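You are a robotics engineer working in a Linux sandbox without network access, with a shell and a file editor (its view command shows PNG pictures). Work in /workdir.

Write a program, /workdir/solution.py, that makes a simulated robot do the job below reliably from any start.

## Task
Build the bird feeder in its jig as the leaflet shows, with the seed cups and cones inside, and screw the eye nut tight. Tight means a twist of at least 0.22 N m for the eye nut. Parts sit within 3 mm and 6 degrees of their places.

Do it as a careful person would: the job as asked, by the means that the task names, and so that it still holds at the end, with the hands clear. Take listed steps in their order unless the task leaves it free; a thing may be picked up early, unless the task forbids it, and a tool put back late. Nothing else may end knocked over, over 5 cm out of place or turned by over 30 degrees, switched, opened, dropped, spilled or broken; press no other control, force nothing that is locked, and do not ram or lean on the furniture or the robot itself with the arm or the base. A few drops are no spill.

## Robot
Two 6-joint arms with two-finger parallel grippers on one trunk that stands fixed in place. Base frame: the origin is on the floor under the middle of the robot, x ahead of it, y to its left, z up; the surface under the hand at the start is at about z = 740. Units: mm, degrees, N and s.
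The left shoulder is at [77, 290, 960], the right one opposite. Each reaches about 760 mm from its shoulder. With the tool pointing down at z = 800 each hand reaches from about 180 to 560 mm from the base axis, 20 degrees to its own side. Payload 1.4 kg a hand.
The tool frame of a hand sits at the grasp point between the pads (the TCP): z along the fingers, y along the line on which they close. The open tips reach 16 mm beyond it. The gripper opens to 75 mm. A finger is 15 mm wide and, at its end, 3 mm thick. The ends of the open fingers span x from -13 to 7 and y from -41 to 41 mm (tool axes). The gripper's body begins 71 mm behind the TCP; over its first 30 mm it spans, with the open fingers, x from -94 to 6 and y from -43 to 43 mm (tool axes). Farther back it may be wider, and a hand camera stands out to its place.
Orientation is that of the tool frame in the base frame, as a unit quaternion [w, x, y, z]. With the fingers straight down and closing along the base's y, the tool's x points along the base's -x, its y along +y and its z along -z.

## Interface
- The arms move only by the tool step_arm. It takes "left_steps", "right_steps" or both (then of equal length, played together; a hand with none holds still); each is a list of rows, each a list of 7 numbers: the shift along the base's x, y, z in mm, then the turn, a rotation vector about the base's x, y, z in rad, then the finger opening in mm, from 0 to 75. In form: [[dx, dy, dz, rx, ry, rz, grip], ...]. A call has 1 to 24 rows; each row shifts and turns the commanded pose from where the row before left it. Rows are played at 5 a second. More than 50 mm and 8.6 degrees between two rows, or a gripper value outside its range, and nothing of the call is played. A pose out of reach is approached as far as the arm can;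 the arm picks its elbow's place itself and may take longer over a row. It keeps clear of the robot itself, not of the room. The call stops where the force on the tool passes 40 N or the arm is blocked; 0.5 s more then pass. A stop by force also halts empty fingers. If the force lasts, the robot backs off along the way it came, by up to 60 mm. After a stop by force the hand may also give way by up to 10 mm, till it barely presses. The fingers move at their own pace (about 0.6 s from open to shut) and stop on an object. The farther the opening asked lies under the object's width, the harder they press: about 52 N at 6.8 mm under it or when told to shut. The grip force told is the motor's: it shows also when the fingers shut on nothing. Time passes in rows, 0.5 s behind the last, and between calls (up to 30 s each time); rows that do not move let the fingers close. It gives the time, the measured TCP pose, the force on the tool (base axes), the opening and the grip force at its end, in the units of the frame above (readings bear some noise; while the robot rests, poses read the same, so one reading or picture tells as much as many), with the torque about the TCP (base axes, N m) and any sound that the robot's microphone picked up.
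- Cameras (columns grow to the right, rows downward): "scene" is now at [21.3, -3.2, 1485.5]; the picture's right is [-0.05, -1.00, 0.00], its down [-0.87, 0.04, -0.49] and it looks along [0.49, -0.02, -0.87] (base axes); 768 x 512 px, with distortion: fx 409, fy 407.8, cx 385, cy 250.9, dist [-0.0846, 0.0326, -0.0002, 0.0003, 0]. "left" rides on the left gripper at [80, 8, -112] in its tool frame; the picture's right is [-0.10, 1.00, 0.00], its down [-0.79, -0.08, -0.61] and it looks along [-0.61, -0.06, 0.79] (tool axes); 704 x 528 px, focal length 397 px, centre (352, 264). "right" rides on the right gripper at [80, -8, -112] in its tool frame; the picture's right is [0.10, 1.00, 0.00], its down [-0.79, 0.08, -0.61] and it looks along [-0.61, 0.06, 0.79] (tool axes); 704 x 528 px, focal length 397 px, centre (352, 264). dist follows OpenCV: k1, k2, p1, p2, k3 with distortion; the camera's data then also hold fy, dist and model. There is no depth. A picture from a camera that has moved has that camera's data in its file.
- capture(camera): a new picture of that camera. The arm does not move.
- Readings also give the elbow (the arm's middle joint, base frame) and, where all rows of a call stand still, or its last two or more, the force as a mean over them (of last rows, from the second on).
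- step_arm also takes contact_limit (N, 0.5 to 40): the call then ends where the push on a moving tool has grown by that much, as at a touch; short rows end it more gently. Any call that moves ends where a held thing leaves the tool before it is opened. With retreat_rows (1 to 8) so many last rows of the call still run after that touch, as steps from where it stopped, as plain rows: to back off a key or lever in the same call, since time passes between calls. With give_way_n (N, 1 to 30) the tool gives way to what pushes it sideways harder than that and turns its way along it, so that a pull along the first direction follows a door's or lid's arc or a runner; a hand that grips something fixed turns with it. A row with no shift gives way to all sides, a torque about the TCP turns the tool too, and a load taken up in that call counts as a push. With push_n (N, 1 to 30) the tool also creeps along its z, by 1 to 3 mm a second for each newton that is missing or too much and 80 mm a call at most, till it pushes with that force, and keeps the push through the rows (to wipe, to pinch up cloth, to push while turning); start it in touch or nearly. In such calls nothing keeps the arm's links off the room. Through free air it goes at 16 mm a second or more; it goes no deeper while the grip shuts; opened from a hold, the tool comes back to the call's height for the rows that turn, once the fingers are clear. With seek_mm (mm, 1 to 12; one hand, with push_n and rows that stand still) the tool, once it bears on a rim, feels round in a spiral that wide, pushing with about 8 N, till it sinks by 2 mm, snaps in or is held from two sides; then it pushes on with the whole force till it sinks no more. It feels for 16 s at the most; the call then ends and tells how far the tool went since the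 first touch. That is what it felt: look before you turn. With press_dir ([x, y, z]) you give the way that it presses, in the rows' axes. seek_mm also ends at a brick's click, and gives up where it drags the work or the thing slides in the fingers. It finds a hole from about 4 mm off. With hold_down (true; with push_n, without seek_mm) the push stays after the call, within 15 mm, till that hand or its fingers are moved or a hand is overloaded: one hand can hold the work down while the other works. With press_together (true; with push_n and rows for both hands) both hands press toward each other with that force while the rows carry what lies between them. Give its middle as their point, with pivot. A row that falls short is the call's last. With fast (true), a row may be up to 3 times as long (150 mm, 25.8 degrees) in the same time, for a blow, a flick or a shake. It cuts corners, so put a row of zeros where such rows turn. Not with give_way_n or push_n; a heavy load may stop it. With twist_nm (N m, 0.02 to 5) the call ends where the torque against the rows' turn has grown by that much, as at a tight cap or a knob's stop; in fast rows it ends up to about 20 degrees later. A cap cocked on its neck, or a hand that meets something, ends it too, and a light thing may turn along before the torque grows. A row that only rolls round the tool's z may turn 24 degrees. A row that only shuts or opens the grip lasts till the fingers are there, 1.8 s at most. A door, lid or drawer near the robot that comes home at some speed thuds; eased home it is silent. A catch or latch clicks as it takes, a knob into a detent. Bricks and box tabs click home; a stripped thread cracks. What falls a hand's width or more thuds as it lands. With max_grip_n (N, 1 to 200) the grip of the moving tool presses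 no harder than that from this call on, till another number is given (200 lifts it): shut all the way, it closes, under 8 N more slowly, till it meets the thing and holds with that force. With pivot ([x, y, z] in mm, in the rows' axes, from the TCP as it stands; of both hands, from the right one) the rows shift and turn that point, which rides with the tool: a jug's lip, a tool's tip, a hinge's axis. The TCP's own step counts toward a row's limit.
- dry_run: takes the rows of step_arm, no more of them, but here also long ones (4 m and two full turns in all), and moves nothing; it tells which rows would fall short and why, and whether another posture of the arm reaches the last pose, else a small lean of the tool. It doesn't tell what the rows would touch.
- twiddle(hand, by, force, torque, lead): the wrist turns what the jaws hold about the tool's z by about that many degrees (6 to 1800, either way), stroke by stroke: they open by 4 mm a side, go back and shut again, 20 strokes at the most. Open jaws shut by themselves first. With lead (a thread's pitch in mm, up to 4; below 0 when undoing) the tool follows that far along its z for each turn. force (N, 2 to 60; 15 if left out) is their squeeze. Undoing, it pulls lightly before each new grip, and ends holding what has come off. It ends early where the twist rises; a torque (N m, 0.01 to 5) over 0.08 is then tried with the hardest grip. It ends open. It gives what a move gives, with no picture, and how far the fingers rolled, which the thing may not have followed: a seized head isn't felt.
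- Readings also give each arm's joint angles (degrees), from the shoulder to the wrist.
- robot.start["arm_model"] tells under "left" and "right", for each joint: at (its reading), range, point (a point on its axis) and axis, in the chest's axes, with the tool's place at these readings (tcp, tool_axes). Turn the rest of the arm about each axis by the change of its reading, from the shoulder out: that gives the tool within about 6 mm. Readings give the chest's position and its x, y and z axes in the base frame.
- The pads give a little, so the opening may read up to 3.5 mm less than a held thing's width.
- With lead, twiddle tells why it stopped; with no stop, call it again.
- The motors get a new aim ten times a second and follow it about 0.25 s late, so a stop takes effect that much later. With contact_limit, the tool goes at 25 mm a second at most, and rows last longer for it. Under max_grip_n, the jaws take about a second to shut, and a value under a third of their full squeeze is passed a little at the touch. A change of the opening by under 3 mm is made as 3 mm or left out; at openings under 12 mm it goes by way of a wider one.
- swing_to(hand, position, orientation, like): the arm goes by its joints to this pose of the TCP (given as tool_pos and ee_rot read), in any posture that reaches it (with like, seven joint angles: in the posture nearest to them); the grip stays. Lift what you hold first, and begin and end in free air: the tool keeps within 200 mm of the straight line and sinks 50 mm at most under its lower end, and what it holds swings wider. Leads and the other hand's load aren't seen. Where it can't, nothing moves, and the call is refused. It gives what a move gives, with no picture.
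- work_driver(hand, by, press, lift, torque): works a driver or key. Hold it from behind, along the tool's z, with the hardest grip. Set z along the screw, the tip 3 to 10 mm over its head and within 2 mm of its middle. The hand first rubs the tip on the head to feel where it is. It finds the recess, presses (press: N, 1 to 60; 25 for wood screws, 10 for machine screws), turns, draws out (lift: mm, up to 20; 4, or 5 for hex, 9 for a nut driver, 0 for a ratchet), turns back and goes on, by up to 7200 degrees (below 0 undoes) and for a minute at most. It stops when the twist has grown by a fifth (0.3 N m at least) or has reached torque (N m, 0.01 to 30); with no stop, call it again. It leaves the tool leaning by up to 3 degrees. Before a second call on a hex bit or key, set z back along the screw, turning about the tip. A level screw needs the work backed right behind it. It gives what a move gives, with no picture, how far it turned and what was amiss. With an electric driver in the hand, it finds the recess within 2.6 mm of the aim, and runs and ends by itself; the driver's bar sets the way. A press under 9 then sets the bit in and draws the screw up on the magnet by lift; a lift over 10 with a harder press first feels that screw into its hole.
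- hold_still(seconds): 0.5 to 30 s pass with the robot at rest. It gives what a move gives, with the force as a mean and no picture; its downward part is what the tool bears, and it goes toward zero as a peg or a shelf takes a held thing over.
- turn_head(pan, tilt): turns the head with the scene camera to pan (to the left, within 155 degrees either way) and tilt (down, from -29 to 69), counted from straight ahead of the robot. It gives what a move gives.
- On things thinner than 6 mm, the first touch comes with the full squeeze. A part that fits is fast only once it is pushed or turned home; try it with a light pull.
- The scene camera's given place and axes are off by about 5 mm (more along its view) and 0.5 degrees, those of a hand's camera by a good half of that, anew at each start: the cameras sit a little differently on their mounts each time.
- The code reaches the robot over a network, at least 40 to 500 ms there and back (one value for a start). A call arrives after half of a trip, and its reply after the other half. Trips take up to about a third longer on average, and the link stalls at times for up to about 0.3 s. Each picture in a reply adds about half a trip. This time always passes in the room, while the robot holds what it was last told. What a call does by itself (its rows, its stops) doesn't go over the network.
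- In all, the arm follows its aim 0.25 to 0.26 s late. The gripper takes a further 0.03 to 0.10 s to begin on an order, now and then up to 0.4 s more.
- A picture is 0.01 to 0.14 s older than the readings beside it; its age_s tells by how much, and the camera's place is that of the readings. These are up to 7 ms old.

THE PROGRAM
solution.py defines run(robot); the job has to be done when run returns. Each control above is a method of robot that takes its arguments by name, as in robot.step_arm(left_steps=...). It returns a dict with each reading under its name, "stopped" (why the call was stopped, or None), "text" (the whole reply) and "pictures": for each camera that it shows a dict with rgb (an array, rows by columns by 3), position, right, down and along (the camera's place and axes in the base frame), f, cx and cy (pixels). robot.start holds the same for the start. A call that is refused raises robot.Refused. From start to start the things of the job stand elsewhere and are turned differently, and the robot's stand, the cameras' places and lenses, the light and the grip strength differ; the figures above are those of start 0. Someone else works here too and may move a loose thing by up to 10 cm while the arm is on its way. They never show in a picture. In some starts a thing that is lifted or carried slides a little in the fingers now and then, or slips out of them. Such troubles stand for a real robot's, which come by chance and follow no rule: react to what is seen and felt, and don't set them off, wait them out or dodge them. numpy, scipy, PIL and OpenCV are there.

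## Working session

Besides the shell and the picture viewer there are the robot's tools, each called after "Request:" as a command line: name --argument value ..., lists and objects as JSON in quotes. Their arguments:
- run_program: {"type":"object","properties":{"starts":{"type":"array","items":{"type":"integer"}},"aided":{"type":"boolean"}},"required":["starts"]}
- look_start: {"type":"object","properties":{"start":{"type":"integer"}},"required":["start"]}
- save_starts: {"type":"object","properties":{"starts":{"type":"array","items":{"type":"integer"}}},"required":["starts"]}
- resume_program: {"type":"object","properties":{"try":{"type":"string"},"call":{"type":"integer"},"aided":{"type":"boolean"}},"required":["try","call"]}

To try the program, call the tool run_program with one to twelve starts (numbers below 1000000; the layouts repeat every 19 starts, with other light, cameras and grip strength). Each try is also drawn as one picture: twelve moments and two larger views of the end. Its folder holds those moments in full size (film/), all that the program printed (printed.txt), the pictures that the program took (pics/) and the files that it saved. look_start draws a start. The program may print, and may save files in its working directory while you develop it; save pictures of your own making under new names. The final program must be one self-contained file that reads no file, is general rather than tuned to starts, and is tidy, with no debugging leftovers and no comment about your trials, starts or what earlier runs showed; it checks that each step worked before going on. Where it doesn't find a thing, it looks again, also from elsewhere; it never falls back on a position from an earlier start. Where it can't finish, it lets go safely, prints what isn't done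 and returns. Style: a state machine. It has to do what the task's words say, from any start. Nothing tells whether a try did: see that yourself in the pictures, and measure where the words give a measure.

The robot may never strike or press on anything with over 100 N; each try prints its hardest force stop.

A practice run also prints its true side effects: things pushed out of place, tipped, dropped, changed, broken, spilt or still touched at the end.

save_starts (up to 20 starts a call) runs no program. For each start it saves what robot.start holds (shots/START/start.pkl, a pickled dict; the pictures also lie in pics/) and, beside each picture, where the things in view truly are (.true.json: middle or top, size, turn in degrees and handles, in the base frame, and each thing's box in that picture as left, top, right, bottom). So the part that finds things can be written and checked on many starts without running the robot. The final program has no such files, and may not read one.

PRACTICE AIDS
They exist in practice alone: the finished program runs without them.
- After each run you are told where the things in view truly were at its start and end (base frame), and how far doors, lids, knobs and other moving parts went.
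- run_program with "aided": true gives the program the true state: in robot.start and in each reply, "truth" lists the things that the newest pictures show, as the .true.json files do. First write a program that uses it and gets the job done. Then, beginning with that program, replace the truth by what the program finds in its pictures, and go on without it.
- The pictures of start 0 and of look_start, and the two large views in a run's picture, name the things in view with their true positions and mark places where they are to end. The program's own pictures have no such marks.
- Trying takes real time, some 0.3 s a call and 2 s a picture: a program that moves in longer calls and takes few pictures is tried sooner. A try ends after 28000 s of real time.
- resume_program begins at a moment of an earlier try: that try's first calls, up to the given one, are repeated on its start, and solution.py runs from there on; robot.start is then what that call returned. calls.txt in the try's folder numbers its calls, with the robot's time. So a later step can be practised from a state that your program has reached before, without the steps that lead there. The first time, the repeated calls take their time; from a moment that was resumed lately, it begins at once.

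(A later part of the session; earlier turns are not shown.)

```bash
cd /workdir; ls; ls dev src runs; wc -l src/*.py; cat dev/mk.sh
```

```text
__pycache__
bak
dev
pics
runs
shots
solution.py
src
start0
survey
dev:
all.py
ba.py
base0.py
base1.py
cam.py
ed.py
fake.py
finger.pkl
fitpar.py
found_a.pkl
found_b.pkl
hook.py
jl.py
kin.py
ks.py
mk.sh
model.py
mos.py
p1.py
p2.py
p3.py
p4.py
p5.py
par5.pkl
poses5.pkl
sv.py
t1.py
t10.py
t11.py
t12.py
t13.py
t14.py
t15.py
t16.py
t17.py
t18.py
t19.py
t2.py
t20.py
t21.py
t22.py
t23.py
t24.py
t25.py
t26.py
t27.py
t3.py
t4.py
t5.py
t6.py
t7.py
t8.py
t9.py
viz.py
x1.py
x10.py
x11.py
x2.py
x3.py
x4.py
x5.py
x6.py
x7.py
x8.py
x9.py
xb.py
zoom.py

runs:
002_start1
003_start3
004_start7
005_start7
006_start3
007_start3
007_start8
008_start16
009_start16
011_start19
012_start20
012_start21
012_start22
012_start23
012_start24
012_start25
012_start26
012_start27
012_start28
013_start29
013_start30
013_start31
013_start32
013_start33
013_start34
013_start35
013_start36
013_start37
014_start41
015_start41
016_start41
017_start41
017_start45
018_start41
018_start45
019_start38
019_start50
019_start56
020_start20
021_start60
021_start61
022_start77
022_start79
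022_start81
022_start86
022_start88
022_start94

src:
a_head.py
b_shapes.py
c_arm.py
d_kit.py
e_drive.py
f_vision.py
g_find.py
g_world.py
h_plan.py
i_hands.py
j_build.py
    97 src/a_head.py
   169 src/b_shapes.py
   122 src/c_arm.py
   187 src/d_kit.py
   167 src/e_drive.py
   243 src/f_vision.py
   276 src/g_find.py
   249 src/g_world.py
   374 src/h_plan.py
   377 src/i_hands.py
   307 src/j_build.py
  2568 total
#!/bin/bash
cd /workdir; cat "$@" > solution.py; python3 -c "
import runpy; g=runpy.run_path('solution.py'); assert 'run' in g; print('ok')"; python3 -m pyflakes solution.py 2>/dev/null | grep -i undefined; true
```

```bash
cd /workdir; cat src/a_head.py src/b_shapes.py src/c_arm.py src/d_kit.py
```

```text
"""Builds the bird feeder in its jig, step by step as the leaflet shows."""
import copy
import heapq
import itertools
from dataclasses import dataclass
from functools import cached_property, lru_cache

import cv2
import numpy as np
from scipy.sparse.csgraph import dijkstra
from scipy.spatial import ConvexHull, cKDTree
from scipy.spatial.transform import Rotation

HANDS = ("left", "right")
X, Y, Z = np.eye(3)
RNG = np.random.default_rng(1)
SPHERE = Rotation.random(120, random_state=1).apply(Z)


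# ---------------------------------------------------------------- poses (4 x 4, mm)

def unit(v):
    return v / np.maximum(np.linalg.norm(v, axis=-1, keepdims=True), 1e-9)


def rotation(vector):
    return cv2.Rodrigues(np.asarray(vector, float))[0]


def rotation_vector(matrix):
    return Rotation.from_matrix(matrix).as_rotvec()


def frame(position=(0, 0, 0), axes=None):
    pose = np.eye(4)
    pose[:3, 3] = position
    if axes is not None:
        pose[:3, :3] = axes
    return pose


def shift(x=0.0, y=0.0, z=0.0):
    return frame((x, y, z))


def turn(axis, degrees):
    return frame(axes=rotation(axis * np.radians(degrees)))


def inverse(pose):
    return frame(-pose[:3, :3].T @ pose[:3, 3], pose[:3, :3].T)


def apply(pose, points):
    return points @ pose[:3, :3].T + pose[:3, 3]


def moved(pose, offset):
    return frame(pose[:3, 3] + offset, pose[:3, :3])


def nudged(pose, twist):
    """The pose shifted by twist[:3] and turned by twist[3:] about its own origin (base axes)."""
    return frame(pose[:3, 3] + twist[:3], rotation(twist[3:]) @ pose[:3, :3])


def twist_between(start, end):
    return np.r_[end[:3, 3] - start[:3, 3], rotation_vector(end[:3, :3] @ start[:3, :3].T)]


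def gap(a, b):
    """Distance (mm) and angle (degrees) between two poses."""
    twist = twist_between(a, b)
    return np.linalg.norm(twist[:3]), np.degrees(np.linalg.norm(twist[3:]))


def unspun(pose, like):
    """The pose, turned about its own z to be nearest to another."""
    relative = pose[:3, :3].T @ like[:3, :3]
    return pose @ turn(Z, np.degrees(np.arctan2(relative[1, 0] - relative[0, 1], relative[0, 0] + relative[1, 1])))


def spread(mm, degrees):
    """Covariance of a twist."""
    return np.diag(np.r_[np.ones(3) * mm, np.radians(np.ones(3) * degrees)] ** 2)


def skew(v):
    return np.array([[0, -v[2], v[1]], [v[2], 0, -v[0]], [-v[1], v[0], 0]])


def lever(offset):
    """Maps a twist about one point to the same motion about a point that far off."""
    matrix = np.eye(6)
    matrix[:3, 3:] = -skew(offset)
    return matrix


# ---------------------------------------------------------------- solids

class Convex:
    """The convex hull of some points, with its face planes and edges."""

    def __init__(self, points):
        hull = ConvexHull(np.asarray(points, float))
        self.corners = hull.points[hull.vertices]
        planes = np.unique(hull.equations.round(6), axis=0)
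        self.normals, self.offsets = planes[:, :3], planes[:, 3]
        self.centre = (self.corners.min(0) + self.corners.max(0)) / 2
        self.radius = np.linalg.norm(self.corners - self.centre, axis=1).max()
        self.triangles = hull.points[hull.simplices]
        self.edges = []
        for i, neighbours in enumerate(hull.neighbors):
            for k, j in enumerate(neighbours):
                first, second = hull.equations[i, :3], hull.equations[j, :3]
                if j > i and first @ second < 0.9999:
                    self.edges.append((*np.delete(self.triangles[i], k, 0), first, second))

    def planes_within(self, whole):
        """The face planes; as a cut in another solid, less those where it opens to the outside."""
        planes = np.c_[self.normals, self.offsets]
        if whole is self:
            return planes
        on_face = abs(self.normals @ self.corners.T + self.offsets[:, None]) < 0.01
        beyond = on_face @ self.corners / on_face.sum(1, keepdims=True) + 0.2 * self.normals
        return planes[(beyond @ whole.normals.T + whole.offsets).max(1) < 0]

    def span(self, origin, rays):
        """Where the rays enter and leave."""
        slope = rays @ self.normals.T + 1e-12
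        reach = -(self.normals @ origin + self.offsets) / slope
        return np.where(slope < 0, reach, -np.inf).max(1), np.where(slope > 0, reach, np.inf).min(1)


def box(xs, ys, zs):
    return Convex(list(itertools.product(xs, ys, zs)))


def slab(outline, half):
    """An outline in x and z, with a thickness along y."""
    return Convex([(x, y, z) for x, z in outline for y in (-half, half)])


def lathe(profile, pose=np.eye(4), sides=24):
    """A solid of revolution about z, from (radius, height) pairs."""
    angles = np.arange(sides) * 2 * np.pi / sides
    return Convex(apply(pose, np.array([(r * np.cos(a), r * np.sin(a), z) for r, z in profile for a in angles])))


def rod(radius, zs, pose=np.eye(4), sides=16):
    return lathe([(radius, z) for z in zs], pose, sides)


def hoop(radius, wire, height):
    """The pieces of a ring that stands in the plane of x and z."""
    cuts = [[(np.cos(a) * (radius + wire * np.cos(b)), wire * np.sin(b), height + np.sin(a) * (radius + wire * np.cos(b)))
             for b in np.arange(14) * np.pi / 7] for a in np.arange(19) * np.pi / 9]
    return [Convex(a + b) for a, b in zip(cuts, cuts[1:])]


def both(half):
    return -half, half


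class Shape:
    """A union of convex pieces, each given as (solid, cuts taken out of it...)."""

    def __init__(self, *pieces, spacing=1.5):
        self.pieces = [piece if isinstance(piece, tuple) else (piece,) for piece in pieces]
        self.corners = np.vstack([piece[0].corners for piece in self.pieces])
        self.centre = (self.corners.min(0) + self.corners.max(0)) / 2
        self.radius = np.linalg.norm(self.corners - self.centre, axis=1).max()
        self.spacing = spacing
        self._outline = self._skin = None
        planes = [solid.planes_within(piece[0]) for piece in self.pieces for solid in piece]
        self.faces = max(map(len, planes))
        self.planes = np.float32([np.resize(each, (self.faces, 4)) for each in planes]).transpose(1, 0, 2).reshape(-1, 4)
        self.first_solids = np.cumsum([0] + [len(piece) for piece in self.pieces[:-1]])
        self.is_cut = np.array([[k > 0] for piece in self.pieces for k in range(len(piece))])

    def distance(self, points):
        """How far each point is outside the shape, at the least."""
        if not len(points):
            return np.zeros(0)
        if len(points) > 3000:
            return np.concatenate([self.distance(some) for some in np.array_split(points, len(points) // 2000 + 1)])
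        heights = self.planes[:, :3] @ points.T.astype(np.float32) + self.planes[:, 3:]
        distances = heights.reshape(self.faces, len(self.is_cut), len(points)).max(0)
        if len(self.is_cut) > len(self.pieces):
            distances = np.maximum.reduceat(np.where(self.is_cut, 1e-3 - distances, distances), self.first_solids)
        return distances.min(0)

    def cast(self, origin, rays):
        """How far each unit ray goes before it meets the shape."""
        depth = np.full(len(rays), np.inf)
        for solid, *cuts in self.pieces:
            near = rays_near(origin, rays, solid.centre, solid.radius)
            if not len(near):
                continue
            enter, leave = solid.span(origin, rays[near])
            hit = leave > np.maximum(enter, 0)
            near, enter, leave = near[hit], enter[hit], leave[hit]
            spans = [cut.span(origin, rays[near]) for cut in cuts]
            for start, end in spans * 2:
                enter = np.where((start - 0.01 < enter) & (enter < end), end, enter)
            depth[near] = np.minimum(depth[near], np.where(enter < leave - 0.01, enter, np.inf))
        return depth

    @property
    def outline(self):
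        """Points along the edges: place, tangent, way out, two face normals, whether round, length."""
        if self._outline is None:
            rows = []
            for piece in self.pieces:
                for solid in piece:
                    for a, b, first, second in solid.edges:
                        smooth = first @ second > 0.88
                        if smooth and solid is not piece[0]:
                            continue
                        length = np.linalg.norm(b - a)
                        count = int(length / self.spacing + 0.77) or 1
                        rows += [[*(a + (b - a) * (k + 0.5) / count), *((b - a) / length), *first, *second,
                                  smooth, length / count] for k in range(count)]
            rows = np.array(rows)
            place, tangent, first, second = (rows[:, k:k + 3] for k in (0, 3, 6, 9))
            smooth = rows[:, 12] > 0
            angles = (np.arange(24)[:, None, None] + 0.37) * np.pi / 12
            around = np.cos(angles) * first + np.sin(angles) * np.cross(tangent, first)
            outside = self.distance((place + 0.2 * around).reshape(-1, 3)).reshape(24, -1) > 0
            share = outside.sum(0)
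            keep = np.where(smooth, abs(share - 12) <= 3, (share % 24 > 0) & (abs(share - 12) > 1))
            out = unit((around * outside[..., None]).sum(0))
            first, second = (normal * np.sign((normal * out).sum(1, keepdims=True) + 1e-9) for normal in (first, second))
            self._outline = [column[keep] for column in (place, tangent, out, first, second, smooth, rows[:, 13],
                                                         (np.arange(len(rows)) * 0.6180339887) % 1)]
        return self._outline

    @cached_property
    def wire(self):
        """Points along the edges of the uncut pieces, some 15 mm apart."""
        points = np.vstack([np.linspace(a, b, int(np.linalg.norm(b - a) / 15) + 2)
                            for piece in self.pieces for a, b, *_ in piece[0].edges])
        return np.unique(points.round(3), axis=0)

    @property
    def skin(self):
        """Points all over the surface, a few mm apart."""
        if self._skin is None:
            points = [self.outline[0]]
            for piece in self.pieces:
                for a, b, c in piece[0].triangles:
                    count = int(np.linalg.norm(np.cross(b - a, c - a)) / (4 * self.spacing ** 2))
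                    weights = (np.arange(count)[:, None] * (0.7548776662, 0.5698402910) + 0.5) % 1
                    weights = np.where(weights.sum(1, keepdims=True) > 1, 1 - weights, weights)
                    points.append(a + weights @ np.array([b - a, c - a]))
            points = np.vstack(points)
            points = points[abs(self.distance(points)) < 0.1]
            self._skin = points[np.unique((points / (2 * self.spacing)).round(), axis=0, return_index=True)[1]]
        return self._skin


def rays_near(origin, rays, centre, radius):
    offset = centre - origin
    square = offset @ offset - radius ** 2
    return np.arange(len(rays)) if square <= 0 else np.flatnonzero(rays @ offset > np.sqrt(square))



# ---------------------------------------------------------------- the arms' geometry

UPPER_ARM, FOREARM, FOREARM_BEND, WRIST_LINK = 264.0, 252.24, 13.76, 74.0
TCP_FROM_WRIST = np.array([44.0, 0.0, 166.3])
LOWEST = np.array([-140.0, -80.0, 23.0, -85.0, 8.0, -114.0])
HIGHEST = np.array([165.0, 110.0, 165.0, 85.0, 172.0, 114.0])
SIDE = {"left": -1, "right": 1}
AJAR, EMPTY = 14, 1.5


def arm_base(hand):
    return np.array([60.0, -300.0 * SIDE[hand], 960.1])


def joint_frames(hand, q):
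    """The frame behind each joint, and last that of the tool."""
    side = SIDE[hand]
    steps = (frame(arm_base(hand)) @ turn(Z, side * q[0]),
             shift(20) @ turn(Y, q[1]),
             shift(z=UPPER_ARM) @ turn(Y, q[2] - FOREARM_BEND),
             shift(z=FOREARM) @ turn(Y, q[3] + FOREARM_BEND),
             shift(z=WRIST_LINK) @ turn(X, side * (q[4] - 90)),
             turn(Z, side * q[5]),
             frame(TCP_FROM_WRIST))
    return np.array(list(itertools.accumulate(steps, np.matmul)))


def tool_pose(hand, q):
    return joint_frames(hand, q)[-1]


def jacobian(hand, q):
    """The tool's twist for one degree of each joint."""
    frames = joint_frames(hand, q)
    axes = frames[range(6), :3, (2, 1, 1, 1, 0, 2)] * np.array([SIDE[hand], 1, 1, 1, SIDE[hand], SIDE[hand]])[:, None]
    return np.vstack([np.cross(axes, frames[6, :3, 3] - frames[:6, :3, 3]).T, axes.T]) * np.pi / 180


def joints_for(hand, poses):
    """The joint angles that give these tool poses; beyond its reach the elbow's angle runs out of range."""
    side, axes = SIDE[hand], poses[..., :3, :3]
    wrist = poses[..., :3, 3] - axes @ TCP_FROM_WRIST - arm_base(hand)
    yaw = np.arctan2(wrist[..., 1], wrist[..., 0])
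    cos, sin = np.cos(yaw)[..., None], np.sin(yaw)[..., None]
    ahead, across = cos * axes[..., 0, :] + sin * axes[..., 1, :], cos * axes[..., 1, :] - sin * axes[..., 0, :]
    pitch = np.arctan2(ahead[..., 2], axes[..., 2, 2]) % (2 * np.pi)
    out = np.hypot(wrist[..., 0], wrist[..., 1]) - 20 - WRIST_LINK * np.sin(pitch)
    up = wrist[..., 2] - WRIST_LINK * np.cos(pitch)
    fold = (out ** 2 + up ** 2 - UPPER_ARM ** 2 - FOREARM ** 2) / (2 * UPPER_ARM * FOREARM)
    elbow = np.arccos(fold.clip(-1, 1))
    shoulder = np.arctan2(out, up) - np.arctan2(FOREARM * np.sin(elbow), UPPER_ARM + FOREARM * np.cos(elbow))
    q = np.degrees(np.stack([side * yaw, shoulder, elbow, pitch - shoulder - elbow,
                             -side * np.arcsin(across[..., 2].clip(-1, 1)),
                             side * np.arctan2(across[..., 0], across[..., 1])], -1))
    q[..., 2] -= 100 * np.maximum(fold - 1, 0)
    return q + (0, 0, FOREARM_BEND, -FOREARM_BEND, 90, 0)


def slack(q):
    """Degrees to the nearest joint limit; those of the wrist count for less as two of its axes come into line."""
    spare = np.minimum(q - LOWEST, HIGHEST - q)
    spare[..., 3::2] = np.minimum(spare[..., 3::2], spare[..., 3::2] * abs(np.sin(np.radians(q[..., 4:5]))))
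    return spare.min(-1)


def within_limits(hand, q):
    """The posture within the joints' limits that brings the tool nearest to where this one would."""
    low, high, weights = LOWEST - 1.8, HIGHEST + 1.8, np.repeat((1, 90), 3)
    nearest = q.clip(low, high)
    for _ in range(4 * (nearest != q).any()):
        rows = jacobian(hand, nearest) * weights[:, None] * ((low < nearest) & (nearest < high))
        error = twist_between(tool_pose(hand, nearest), tool_pose(hand, q)) * weights
        nearest = (nearest + np.linalg.solve(rows.T @ rows + 0.1 * np.eye(6), rows.T @ error)).clip(low, high)
    return nearest


def read_pose(reply, hand):
    return frame(reply[hand + "_tool_pos"], Rotation.from_quat(np.roll(reply[hand + "_ee_rot"], -1)).as_matrix())


def picture_pose(picture):
    axes = Rotation.from_matrix(np.array([picture[k] for k in ("right", "down", "along")]).T).as_matrix()
    return frame(picture["position"], axes)


FINGER = ((16.1, -2.7, 5.1, 0.1, 2.6), (14.1, -6.0, 5.6, 0, 3.0), (-2.1, -20.9, 5.7, 0.2, 5.8), (-11.9, -30.0, 5.8, 0.9, 7.6),
          (-26.0, -42.2, 5.8, 1.7, 13.4), (-34.5, -52.9, 5.9, 2.8, 19.5), (-44.2, -66.6, 5.9, 4.6, 28.6))


def finger(sign, opening):
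    """The pieces of one finger, from its cross-sections: z, back, front, inner face, outer face."""
    return [Convex([(x, sign * (opening / 2 + y), z) for z, back, front, *faces in pair for x in (back, front) for y in faces])
            for pair in zip(FINGER, FINGER[1:])]


PALM = [box((-97, 9), both(48), (-104, -68)), box((-94, 6), both(45), (-68, -56)), rod(32, (-200, -104), shift(-44), 10)]
HAND_CAMERA = [box((-20, 80), both(14), (-129, -114)),
               Convex(apply(shift(80, 0, -112) @ turn(Y, -38), box(both(14), both(23), (-24, 2)).corners))]


@lru_cache(None)
def gripper(opening, camera=True):
    ends = [box(xs, sign * (opening / 2 + np.array(ys)), zs) for sign in (-1, 1)
            for xs, ys, zs in (((-9.5, 6), (0, 3), (4, 16)), ((-91, 6), (4.6, 30), (-56, -44)))]
    return Shape(*finger(-1, opening), *finger(1, opening), *ends, *PALM, *HAND_CAMERA * camera, spacing=3)


BALLS = ([(1, (0, 0, z), 45) for z in (90, 150, 210)] + [(2, (0, 0, 0), 60)]
         + [(2, (-58 * (1 - k), 0, 14 + 238 * k), 44) for k in np.linspace(0, 1, 7)]
         + [(3, (0, 0, 50), 42), (3, (-55, 0, WRIST_LINK), 42), (4, (0, 0, 0), 40)])
BALL_LINKS, BALL_PLACES, BALL_RADII = (np.array(column) for column in zip(*BALLS))
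ROBOT_STAND, ROUND_STAND = (
    Shape(box((-70, 166 + pad), both(425 + pad), (760, 860 + pad / 2)), rod(45 + pad, (860, 1560), shift(-40)),
          *[rod(50 + pad, (860, 1010), shift(*arm_base(hand)[:2])) for hand in HANDS]) for pad in (0, 14))


def ball_centres(hand, q):
    """The middles of the balls that stand for the arm's links."""
    frames = joint_frames(hand, q)[BALL_LINKS]
    return np.einsum("nij,nj->ni", frames[:, :3, :3], BALL_PLACES) + frames[:, :3, 3]


# ---------------------------------------------------------------- the kit; its origin is the middle of the base's top

TABLE_HEIGHT = 740.0
MAT_TOP, TABLE_TOP, ROD_TOP, ROOF_PITCH = -30.0, -38.0, 146.7, 22.0
LEAD_IN, THREAD_PITCH, NUT_HOME, EYE = 4.3, 1.0, 133.6, 28.7
SIGNS = (-1, 1)


def roof(x):
    return 107.0 - abs(x) * np.tan(np.radians(ROOF_PITCH))


def on_roof(x):
    return shift(x, 0, roof(x)) @ turn(Y, np.sign(x) * ROOF_PITCH)


def mirrored(*outline):
    return [(sign * x, z) for sign in SIGNS for x, z in outline]


BASE = Shape(
    (box(both(70.1), both(95.1), (-20, 0)),
     *[box(both(20.2), (s * 71.8, s * 84.2), (-18, 0)) for s in SIGNS],
     *[rod(15.3, (-15, 0), shift(s * 32), 32) for s in SIGNS],
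     *[box((s * 45, s * 70.1), (t * 39.8, t * 50.2), (-15.1, -4.7)) for s in SIGNS for t in SIGNS]),
    rod(2.9, (0, ROD_TOP)), *[rod(2.9, (0, 15.7), shift(0, s * 45)) for s in SIGNS])
JIG_AND_RACKS = Shape(
    box(both(78.2), both(103.1), (MAT_TOP, -20)),
    *[(box((s * 50.2, s * 78.2), (t * 75.1, t * 103.1), (-20, -12)),
       box((s * 50.2, s * 70.1), (t * 75.1, t * 95.1), (-20, -12))) for s in SIGNS for t in SIGNS],
    box((-35.3, 115.3), (-215.8, -134.2), (MAT_TOP, -14)),
    *[box((x - 5, x + 5), (122, 400), (MAT_TOP, -22)) for x in (-15, 95)],
    *[box((x - 3.9, x + 3.9), (125, 284.6), (MAT_TOP, -22)) for x in (-145.5, -110.5)],
    *[box((x - 8, x + 8), (-375, -235), (MAT_TOP, -20)) for x in (0, 80)],
    *[box((x - 8, x + 8), (y + t * 3.5, y + t * 9.7), (-20, -11)) for x in (0, 80) for y in (-255, -305) for t in SIGNS],
    *[rod(2.5, (MAT_TOP, -16), shift(-115, y)) for y in (-160.3, -230.3)])
MAT = Shape(box((-190, 149.7), both(409.7), (TABLE_TOP, MAT_TOP)), spacing=4)
TABLE = Shape(box((-220, 500), both(900), (TABLE_TOP - 100, TABLE_TOP)))
LEAFLET = Shape(box((165, 400), (-330, 330), (TABLE_TOP, 40)), box((200, 400), (-330, 330), (40, 130)),
                box((240, 400), (-330, 330), (130, 260)))

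TURNED = [turn(Z, angle) for angle in (0, 180)]
ROUND = [turn(Z, angle) for angle in range(0, 360, 15)]


def pinches(points, width, cost=0.0, axes=np.eye(4), depths=(0, 6, 10)):
    """Places where the pads can take a part, closing along y of the given axes."""
    return [(shift(*point) @ axes, width, cost + 0.02 * abs(point[0]), depths) for point in points]


@dataclass(eq=False)
class Kind:
    """One kind of part: its shape, the turns that leave it alike, how it can be held and how it can lie."""
    name: str
    shape: Shape
    twins: list
    pinches: list
    rests: list
    tones: tuple
    squeeze: float = 200

    @property
    def long(self):
        return self.shape.radius > 50

    @property
    def round(self):
        return len(self.twins) >= len(ROUND)

    @cached_property
    def template(self):
        """A few points on the edges (place, direction, face normals, whether round), and a few inside."""
        place, tangent, _, first, second, smooth, length, _ = self.shape.outline
        chosen = RNG.choice(len(place), 130, p=length / length.sum())
        direction = np.where(smooth[:, None], unit(first + second), tangent)
        inner = RNG.uniform(self.shape.corners.min(0), self.shape.corners.max(0), (600, 3))
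        inner = inner[self.shape.distance(inner) < -1.5][:24]
        return *[column[chosen].astype(np.float32) for column in (place, direction, first, second)], smooth[chosen], inner

    @cached_property
    def grasps(self):
        """Poses of the tool in the part's frame, with the width held and how poor the hold is."""
        found = []
        for pinch, width, cost, depths in self.pinches:
            for depth, lean, flip in itertools.product(depths, range(0, 360, 10), TURNED):
                pose = pinch @ turn(Y, lean) @ flip @ shift(2.5 - 0.2 * depth, 0, -depth)
                if gripper(width + 2).distance(apply(inverse(pose), self.shape.skin)).min() > 0:
                    found.append((pose, width, cost + 0.1 * depth))
        return [np.array(column) for column in zip(*found)]


# Tones: red over green and green over blue (as logarithms, less those of the mat), and how busy the texture is,
# each as a mean and a spread.
WOOD = (((0.37, 0.44, 0.05), (0.06, 0.06, 0.1)),)
RED = (((0.97, 0.2, 0.03), (0.15, 0.1, 0.1)),)
GREEN = (((-0.37, 0.35, 0.03), (0.1, 0.08, 0.1)),)
SEEDS = (((0.28, 0.5, 0.11), (0.06, 0.08, 0.05)),)
PAPER = (((0.13, 0.19, 0.03), (0.06, 0.08, 0.04)), ((0.21, 0.41, 0.035), (0.04, 0.06, 0.02)))
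STEEL = (((0.08, 0.1, 0.15), (0.1, 0.12, 0.08)), ((0.19, 0.24, 0.07), (0.05, 0.06, 0.06)))
BACKGROUND = (((0.26, 0.39, 0.01), (0.035, 0.04, 0.02)), ((0, 0, 0.01), (0.04, 0.05, 0.02)))

ACROSS = turn(X, 90)
PERCH = Kind("perch", Shape(box(both(33), both(5), both(5))),
             [turn(X, angle) @ end for angle in range(0, 360, 90) for end in TURNED],
             pinches([(x, 0, 0) for x in (5, 12, 18, 24)], 10, depths=(6, 10, 14))
             + pinches([(x, 0, 0) for x in (1, 8)], 10, 0.3, turn(Y, 5), (10, 15)), [np.eye(4)], WOOD)
CUP = Kind("seed cup", Shape(rod(15.1, (0, 36), sides=24), spacing=1), ROUND,
           pinches([(0, 0, z) for z in (22, 28)], 30, depths=(3, 8)), [np.eye(4), turn(Y, 90)], PAPER, 25)
CONE = Kind("cone", Shape(lathe([(13.3, 0), (17.2, 7), (18.5, 17), (17.8, 29), (14.8, 41), (10, 50), (4, 54)]), spacing=1), ROUND,
            pinches([(0, 0, 20)], 36, depths=(2, 6)), [np.eye(4), turn(Y, 100)], SEEDS, 25)
GABLE = Kind("gable", Shape(
    (box(both(72), both(6), (0, 24.4)), *[box((s * 58.5, s * 65.7), both(6), (11.6, 24.4)) for s in SIGNS]),
    box(both(20), both(6), (-16, 0)),
    *[slab(mirrored(*pair), 6) for pair in (((58.5, 24.4), (39.9, 29.2)), ((39.9, 29.2), (32, 43.3)),
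                                            ((32, 43.3), (35.9, 59.4)))],
    (slab(mirrored((35.9, 59.4), (56, 73.7), (56, roof(56)), (7.7, roof(7.7))), 6), box(both(7.7), both(6), (85.2, 104))),
    *[rod(2.9, (0, 9.1), on_roof(s * x)) for s in SIGNS for x in (19.4, 50)]), TURNED,
    pinches([(0, 0, 72), (0, 0, 55), (24, 0, 80), (42, 0, 78), (20, 0, 45), (45, 0, 13)], 12, depths=(0, 6))
    + pinches([(0, 0, -8)], 40, 2, turn(Z, 90), (6, 10)), [ACROSS], WOOD)
RAIL = Kind("side rail", Shape((box(both(94), both(3), both(13)),
                                *[box((s * 71.2, s * 85), both(3), (-13, -5.2)) for s in SIGNS])), TURNED,
            pinches([(x, 0, 4) for x in (0, 15, 28, 42, 56)], 6) + pinches([(x, 0, 0) for x in (0, 50)], 26, 2, ACROSS, (10, 13)),
            [ACROSS, np.eye(4), turn(X, 180)], RED)
BEAM = Kind("ridge beam", Shape((box(both(94), both(7), both(12)), box(both(3.5), both(3.5), both(12)),
                                 *[box((s * 71.3, s * 84.8), both(7), (-12, -6.4)) for s in SIGNS])), TURNED,
            pinches([(x, 0, 3) for x in (0, 16, 30, 44, 58)], 14) + pinches([(x, 0, 0) for x in (0, 25, 50)], 24, 2, ACROSS, (6, 10)),
            [np.eye(4), ACROSS, turn(X, 180)], WOOD)
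SLAT = Kind("roof slat", Shape((box(both(100), both(16), both(3.5)), *[rod(3.5, both(3.5), shift(s * 78)) for s in SIGNS])),
            [end @ face for end in TURNED for face in (np.eye(4), turn(X, 180))],
            pinches([(x, 0, 0) for x in (0, 20, 38, 55)], 32, depths=(8, 11, 13, 14.3)), [np.eye(4)], GREEN)
BOARD = Kind("ridge board", Shape((Convex([(x, y, z) for x in both(100) for y, z in mirrored((15, 0), (15, 12), (12, 15))]),
                                   Convex([(x, y, z) for x in both(100) for y, z in mirrored((15, 0), (0, 6))]),
                                   box(both(3.6), both(3.6), (0, 15)))), TURNED,
             pinches([(x, 0, 6) for x in (0, 18, 36, 54, 72)], 30, depths=(7, 10, 12))
             + pinches([(x, 0, 7.5) for x in (0, 25, 50)], 30, 1, depths=(14,)), [np.eye(4), turn(X, 180), ACROSS], RED)
BEAD = Kind("spacer", Shape((rod(11.1, both(5.1), sides=24), rod(3.4, both(5.1))), spacing=1),
            [spin @ face for spin in ROUND for face in (np.eye(4), turn(X, 180))],
            pinches([(0, 0, 0)], 22, depths=(8, 11, 13)), [np.eye(4), ACROSS], WOOD)
NUT = Kind("eye nut", Shape((rod(10.5, (0, 14.2), sides=24), rod(3.6, (0, 8))), *hoop(12.5, 3.4, EYE), spacing=1), TURNED,
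           pinches([(0, 0, 38)], 7, depths=(2,)) + pinches([(0, 0, EYE)], 32, 1, turn(Z, 90), (8, 12))
           + [pinch for angle in range(0, 180, 30) for pinch in pinches([(0, 0, 7)], 21, 0, turn(Z, angle), (8, 11))],
           [np.eye(4), turn(X, 104.5)], STEEL)

RACKED = ([(PERCH, shift(-127.7, 142 + 42 * k, -17), 0) for k in range(4)]
          + [(SLAT, shift(40, 142 + 60 * k, -18.5), 0) for k in range(4)]
          + [(GABLE, shift(40, y, -14), 16) for y in (-150, -200)]
          + [(RAIL, shift(40, y, -7), 9) for y in (-255, -305)])
LOOSE = (CUP, CUP, CONE, CONE, BEAM, BOARD, BEAD, NUT)


@dataclass(eq=False)
class Seat:
    """A part's place in the feeder, and the way it goes in.

    The gates are the distances short of home at which something has to enter; the nose is the point that enters first,
    or the middle of two that lie the reach to either side. It may be let go at one of the stops, rolled by one of the rolls.
    """
    kind: Kind
    pose: np.ndarray
    way: np.ndarray
    gates: tuple
    nose: tuple
    reach: float = 0.0
    stops: tuple = (0,)
    rolls: tuple = (0,)
    spins: tuple = (0,)

    @property
    def travel(self):
        return self.gates[0]


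ALONG = turn(Z, 90)
LEAFLET_STEPS = (
    [Seat(PERCH, shift(s * 81, t * 45, -10), -s * X, (22,), (-s * 33, 0, 0), stops=(0, 8, 13)) for s in (1, -1) for t in SIGNS],
    [Seat(CUP, shift(s * 32, 0, -15), -Z, (15,), (0, 0, 0), stops=(0, 7)) for s in (1, -1)],
    [Seat(CONE, shift(0, s * 45), -Z, (15.7,), (0, 0, 0)) for s in SIGNS],
    [Seat(GABLE, shift(0, s * 78), -Z, (16,), (0, 0, -16), 20) for s in (1, -1)],
    [Seat(RAIL, shift(s * 62.1, 0, 16.8) @ ALONG, -Z, (12.6, 7.8), (0, 0, -5.2), 78, (0, 4)) for s in (1, -1)],
    [Seat(BEAM, shift(0, 0, 91.6) @ ALONG, -Z, (67.1, 24.3, 5.6), (0, 0, -12), 78, (0, 15))],
    [Seat(SLAT, on_roof(x) @ shift(z=3.5) @ ALONG, -on_roof(x)[:3, 2], (9.1,), (0, 0, -3.5), 78, (0, 3.5, 6.2),
          (0, 6, 11) if x > 0 else (0,)) for x in (50, 19.4, -19.4, -50)],
    [Seat(BOARD, shift(0, 0, 108.5) @ ALONG, -Z, (32.2,), (0, 0, 6), stops=(0, 8))],
    [Seat(BEAD, shift(0, 0, 128.5), -Z, (23.2,), (0, 0, -5.1), stops=(0, 6, 12))],
    [Seat(NUT, shift(0, 0, ROD_TOP - LEAD_IN), -Z, (LEAD_IN,), (0, 0, 0), spins=range(0, 180, 15))])
```

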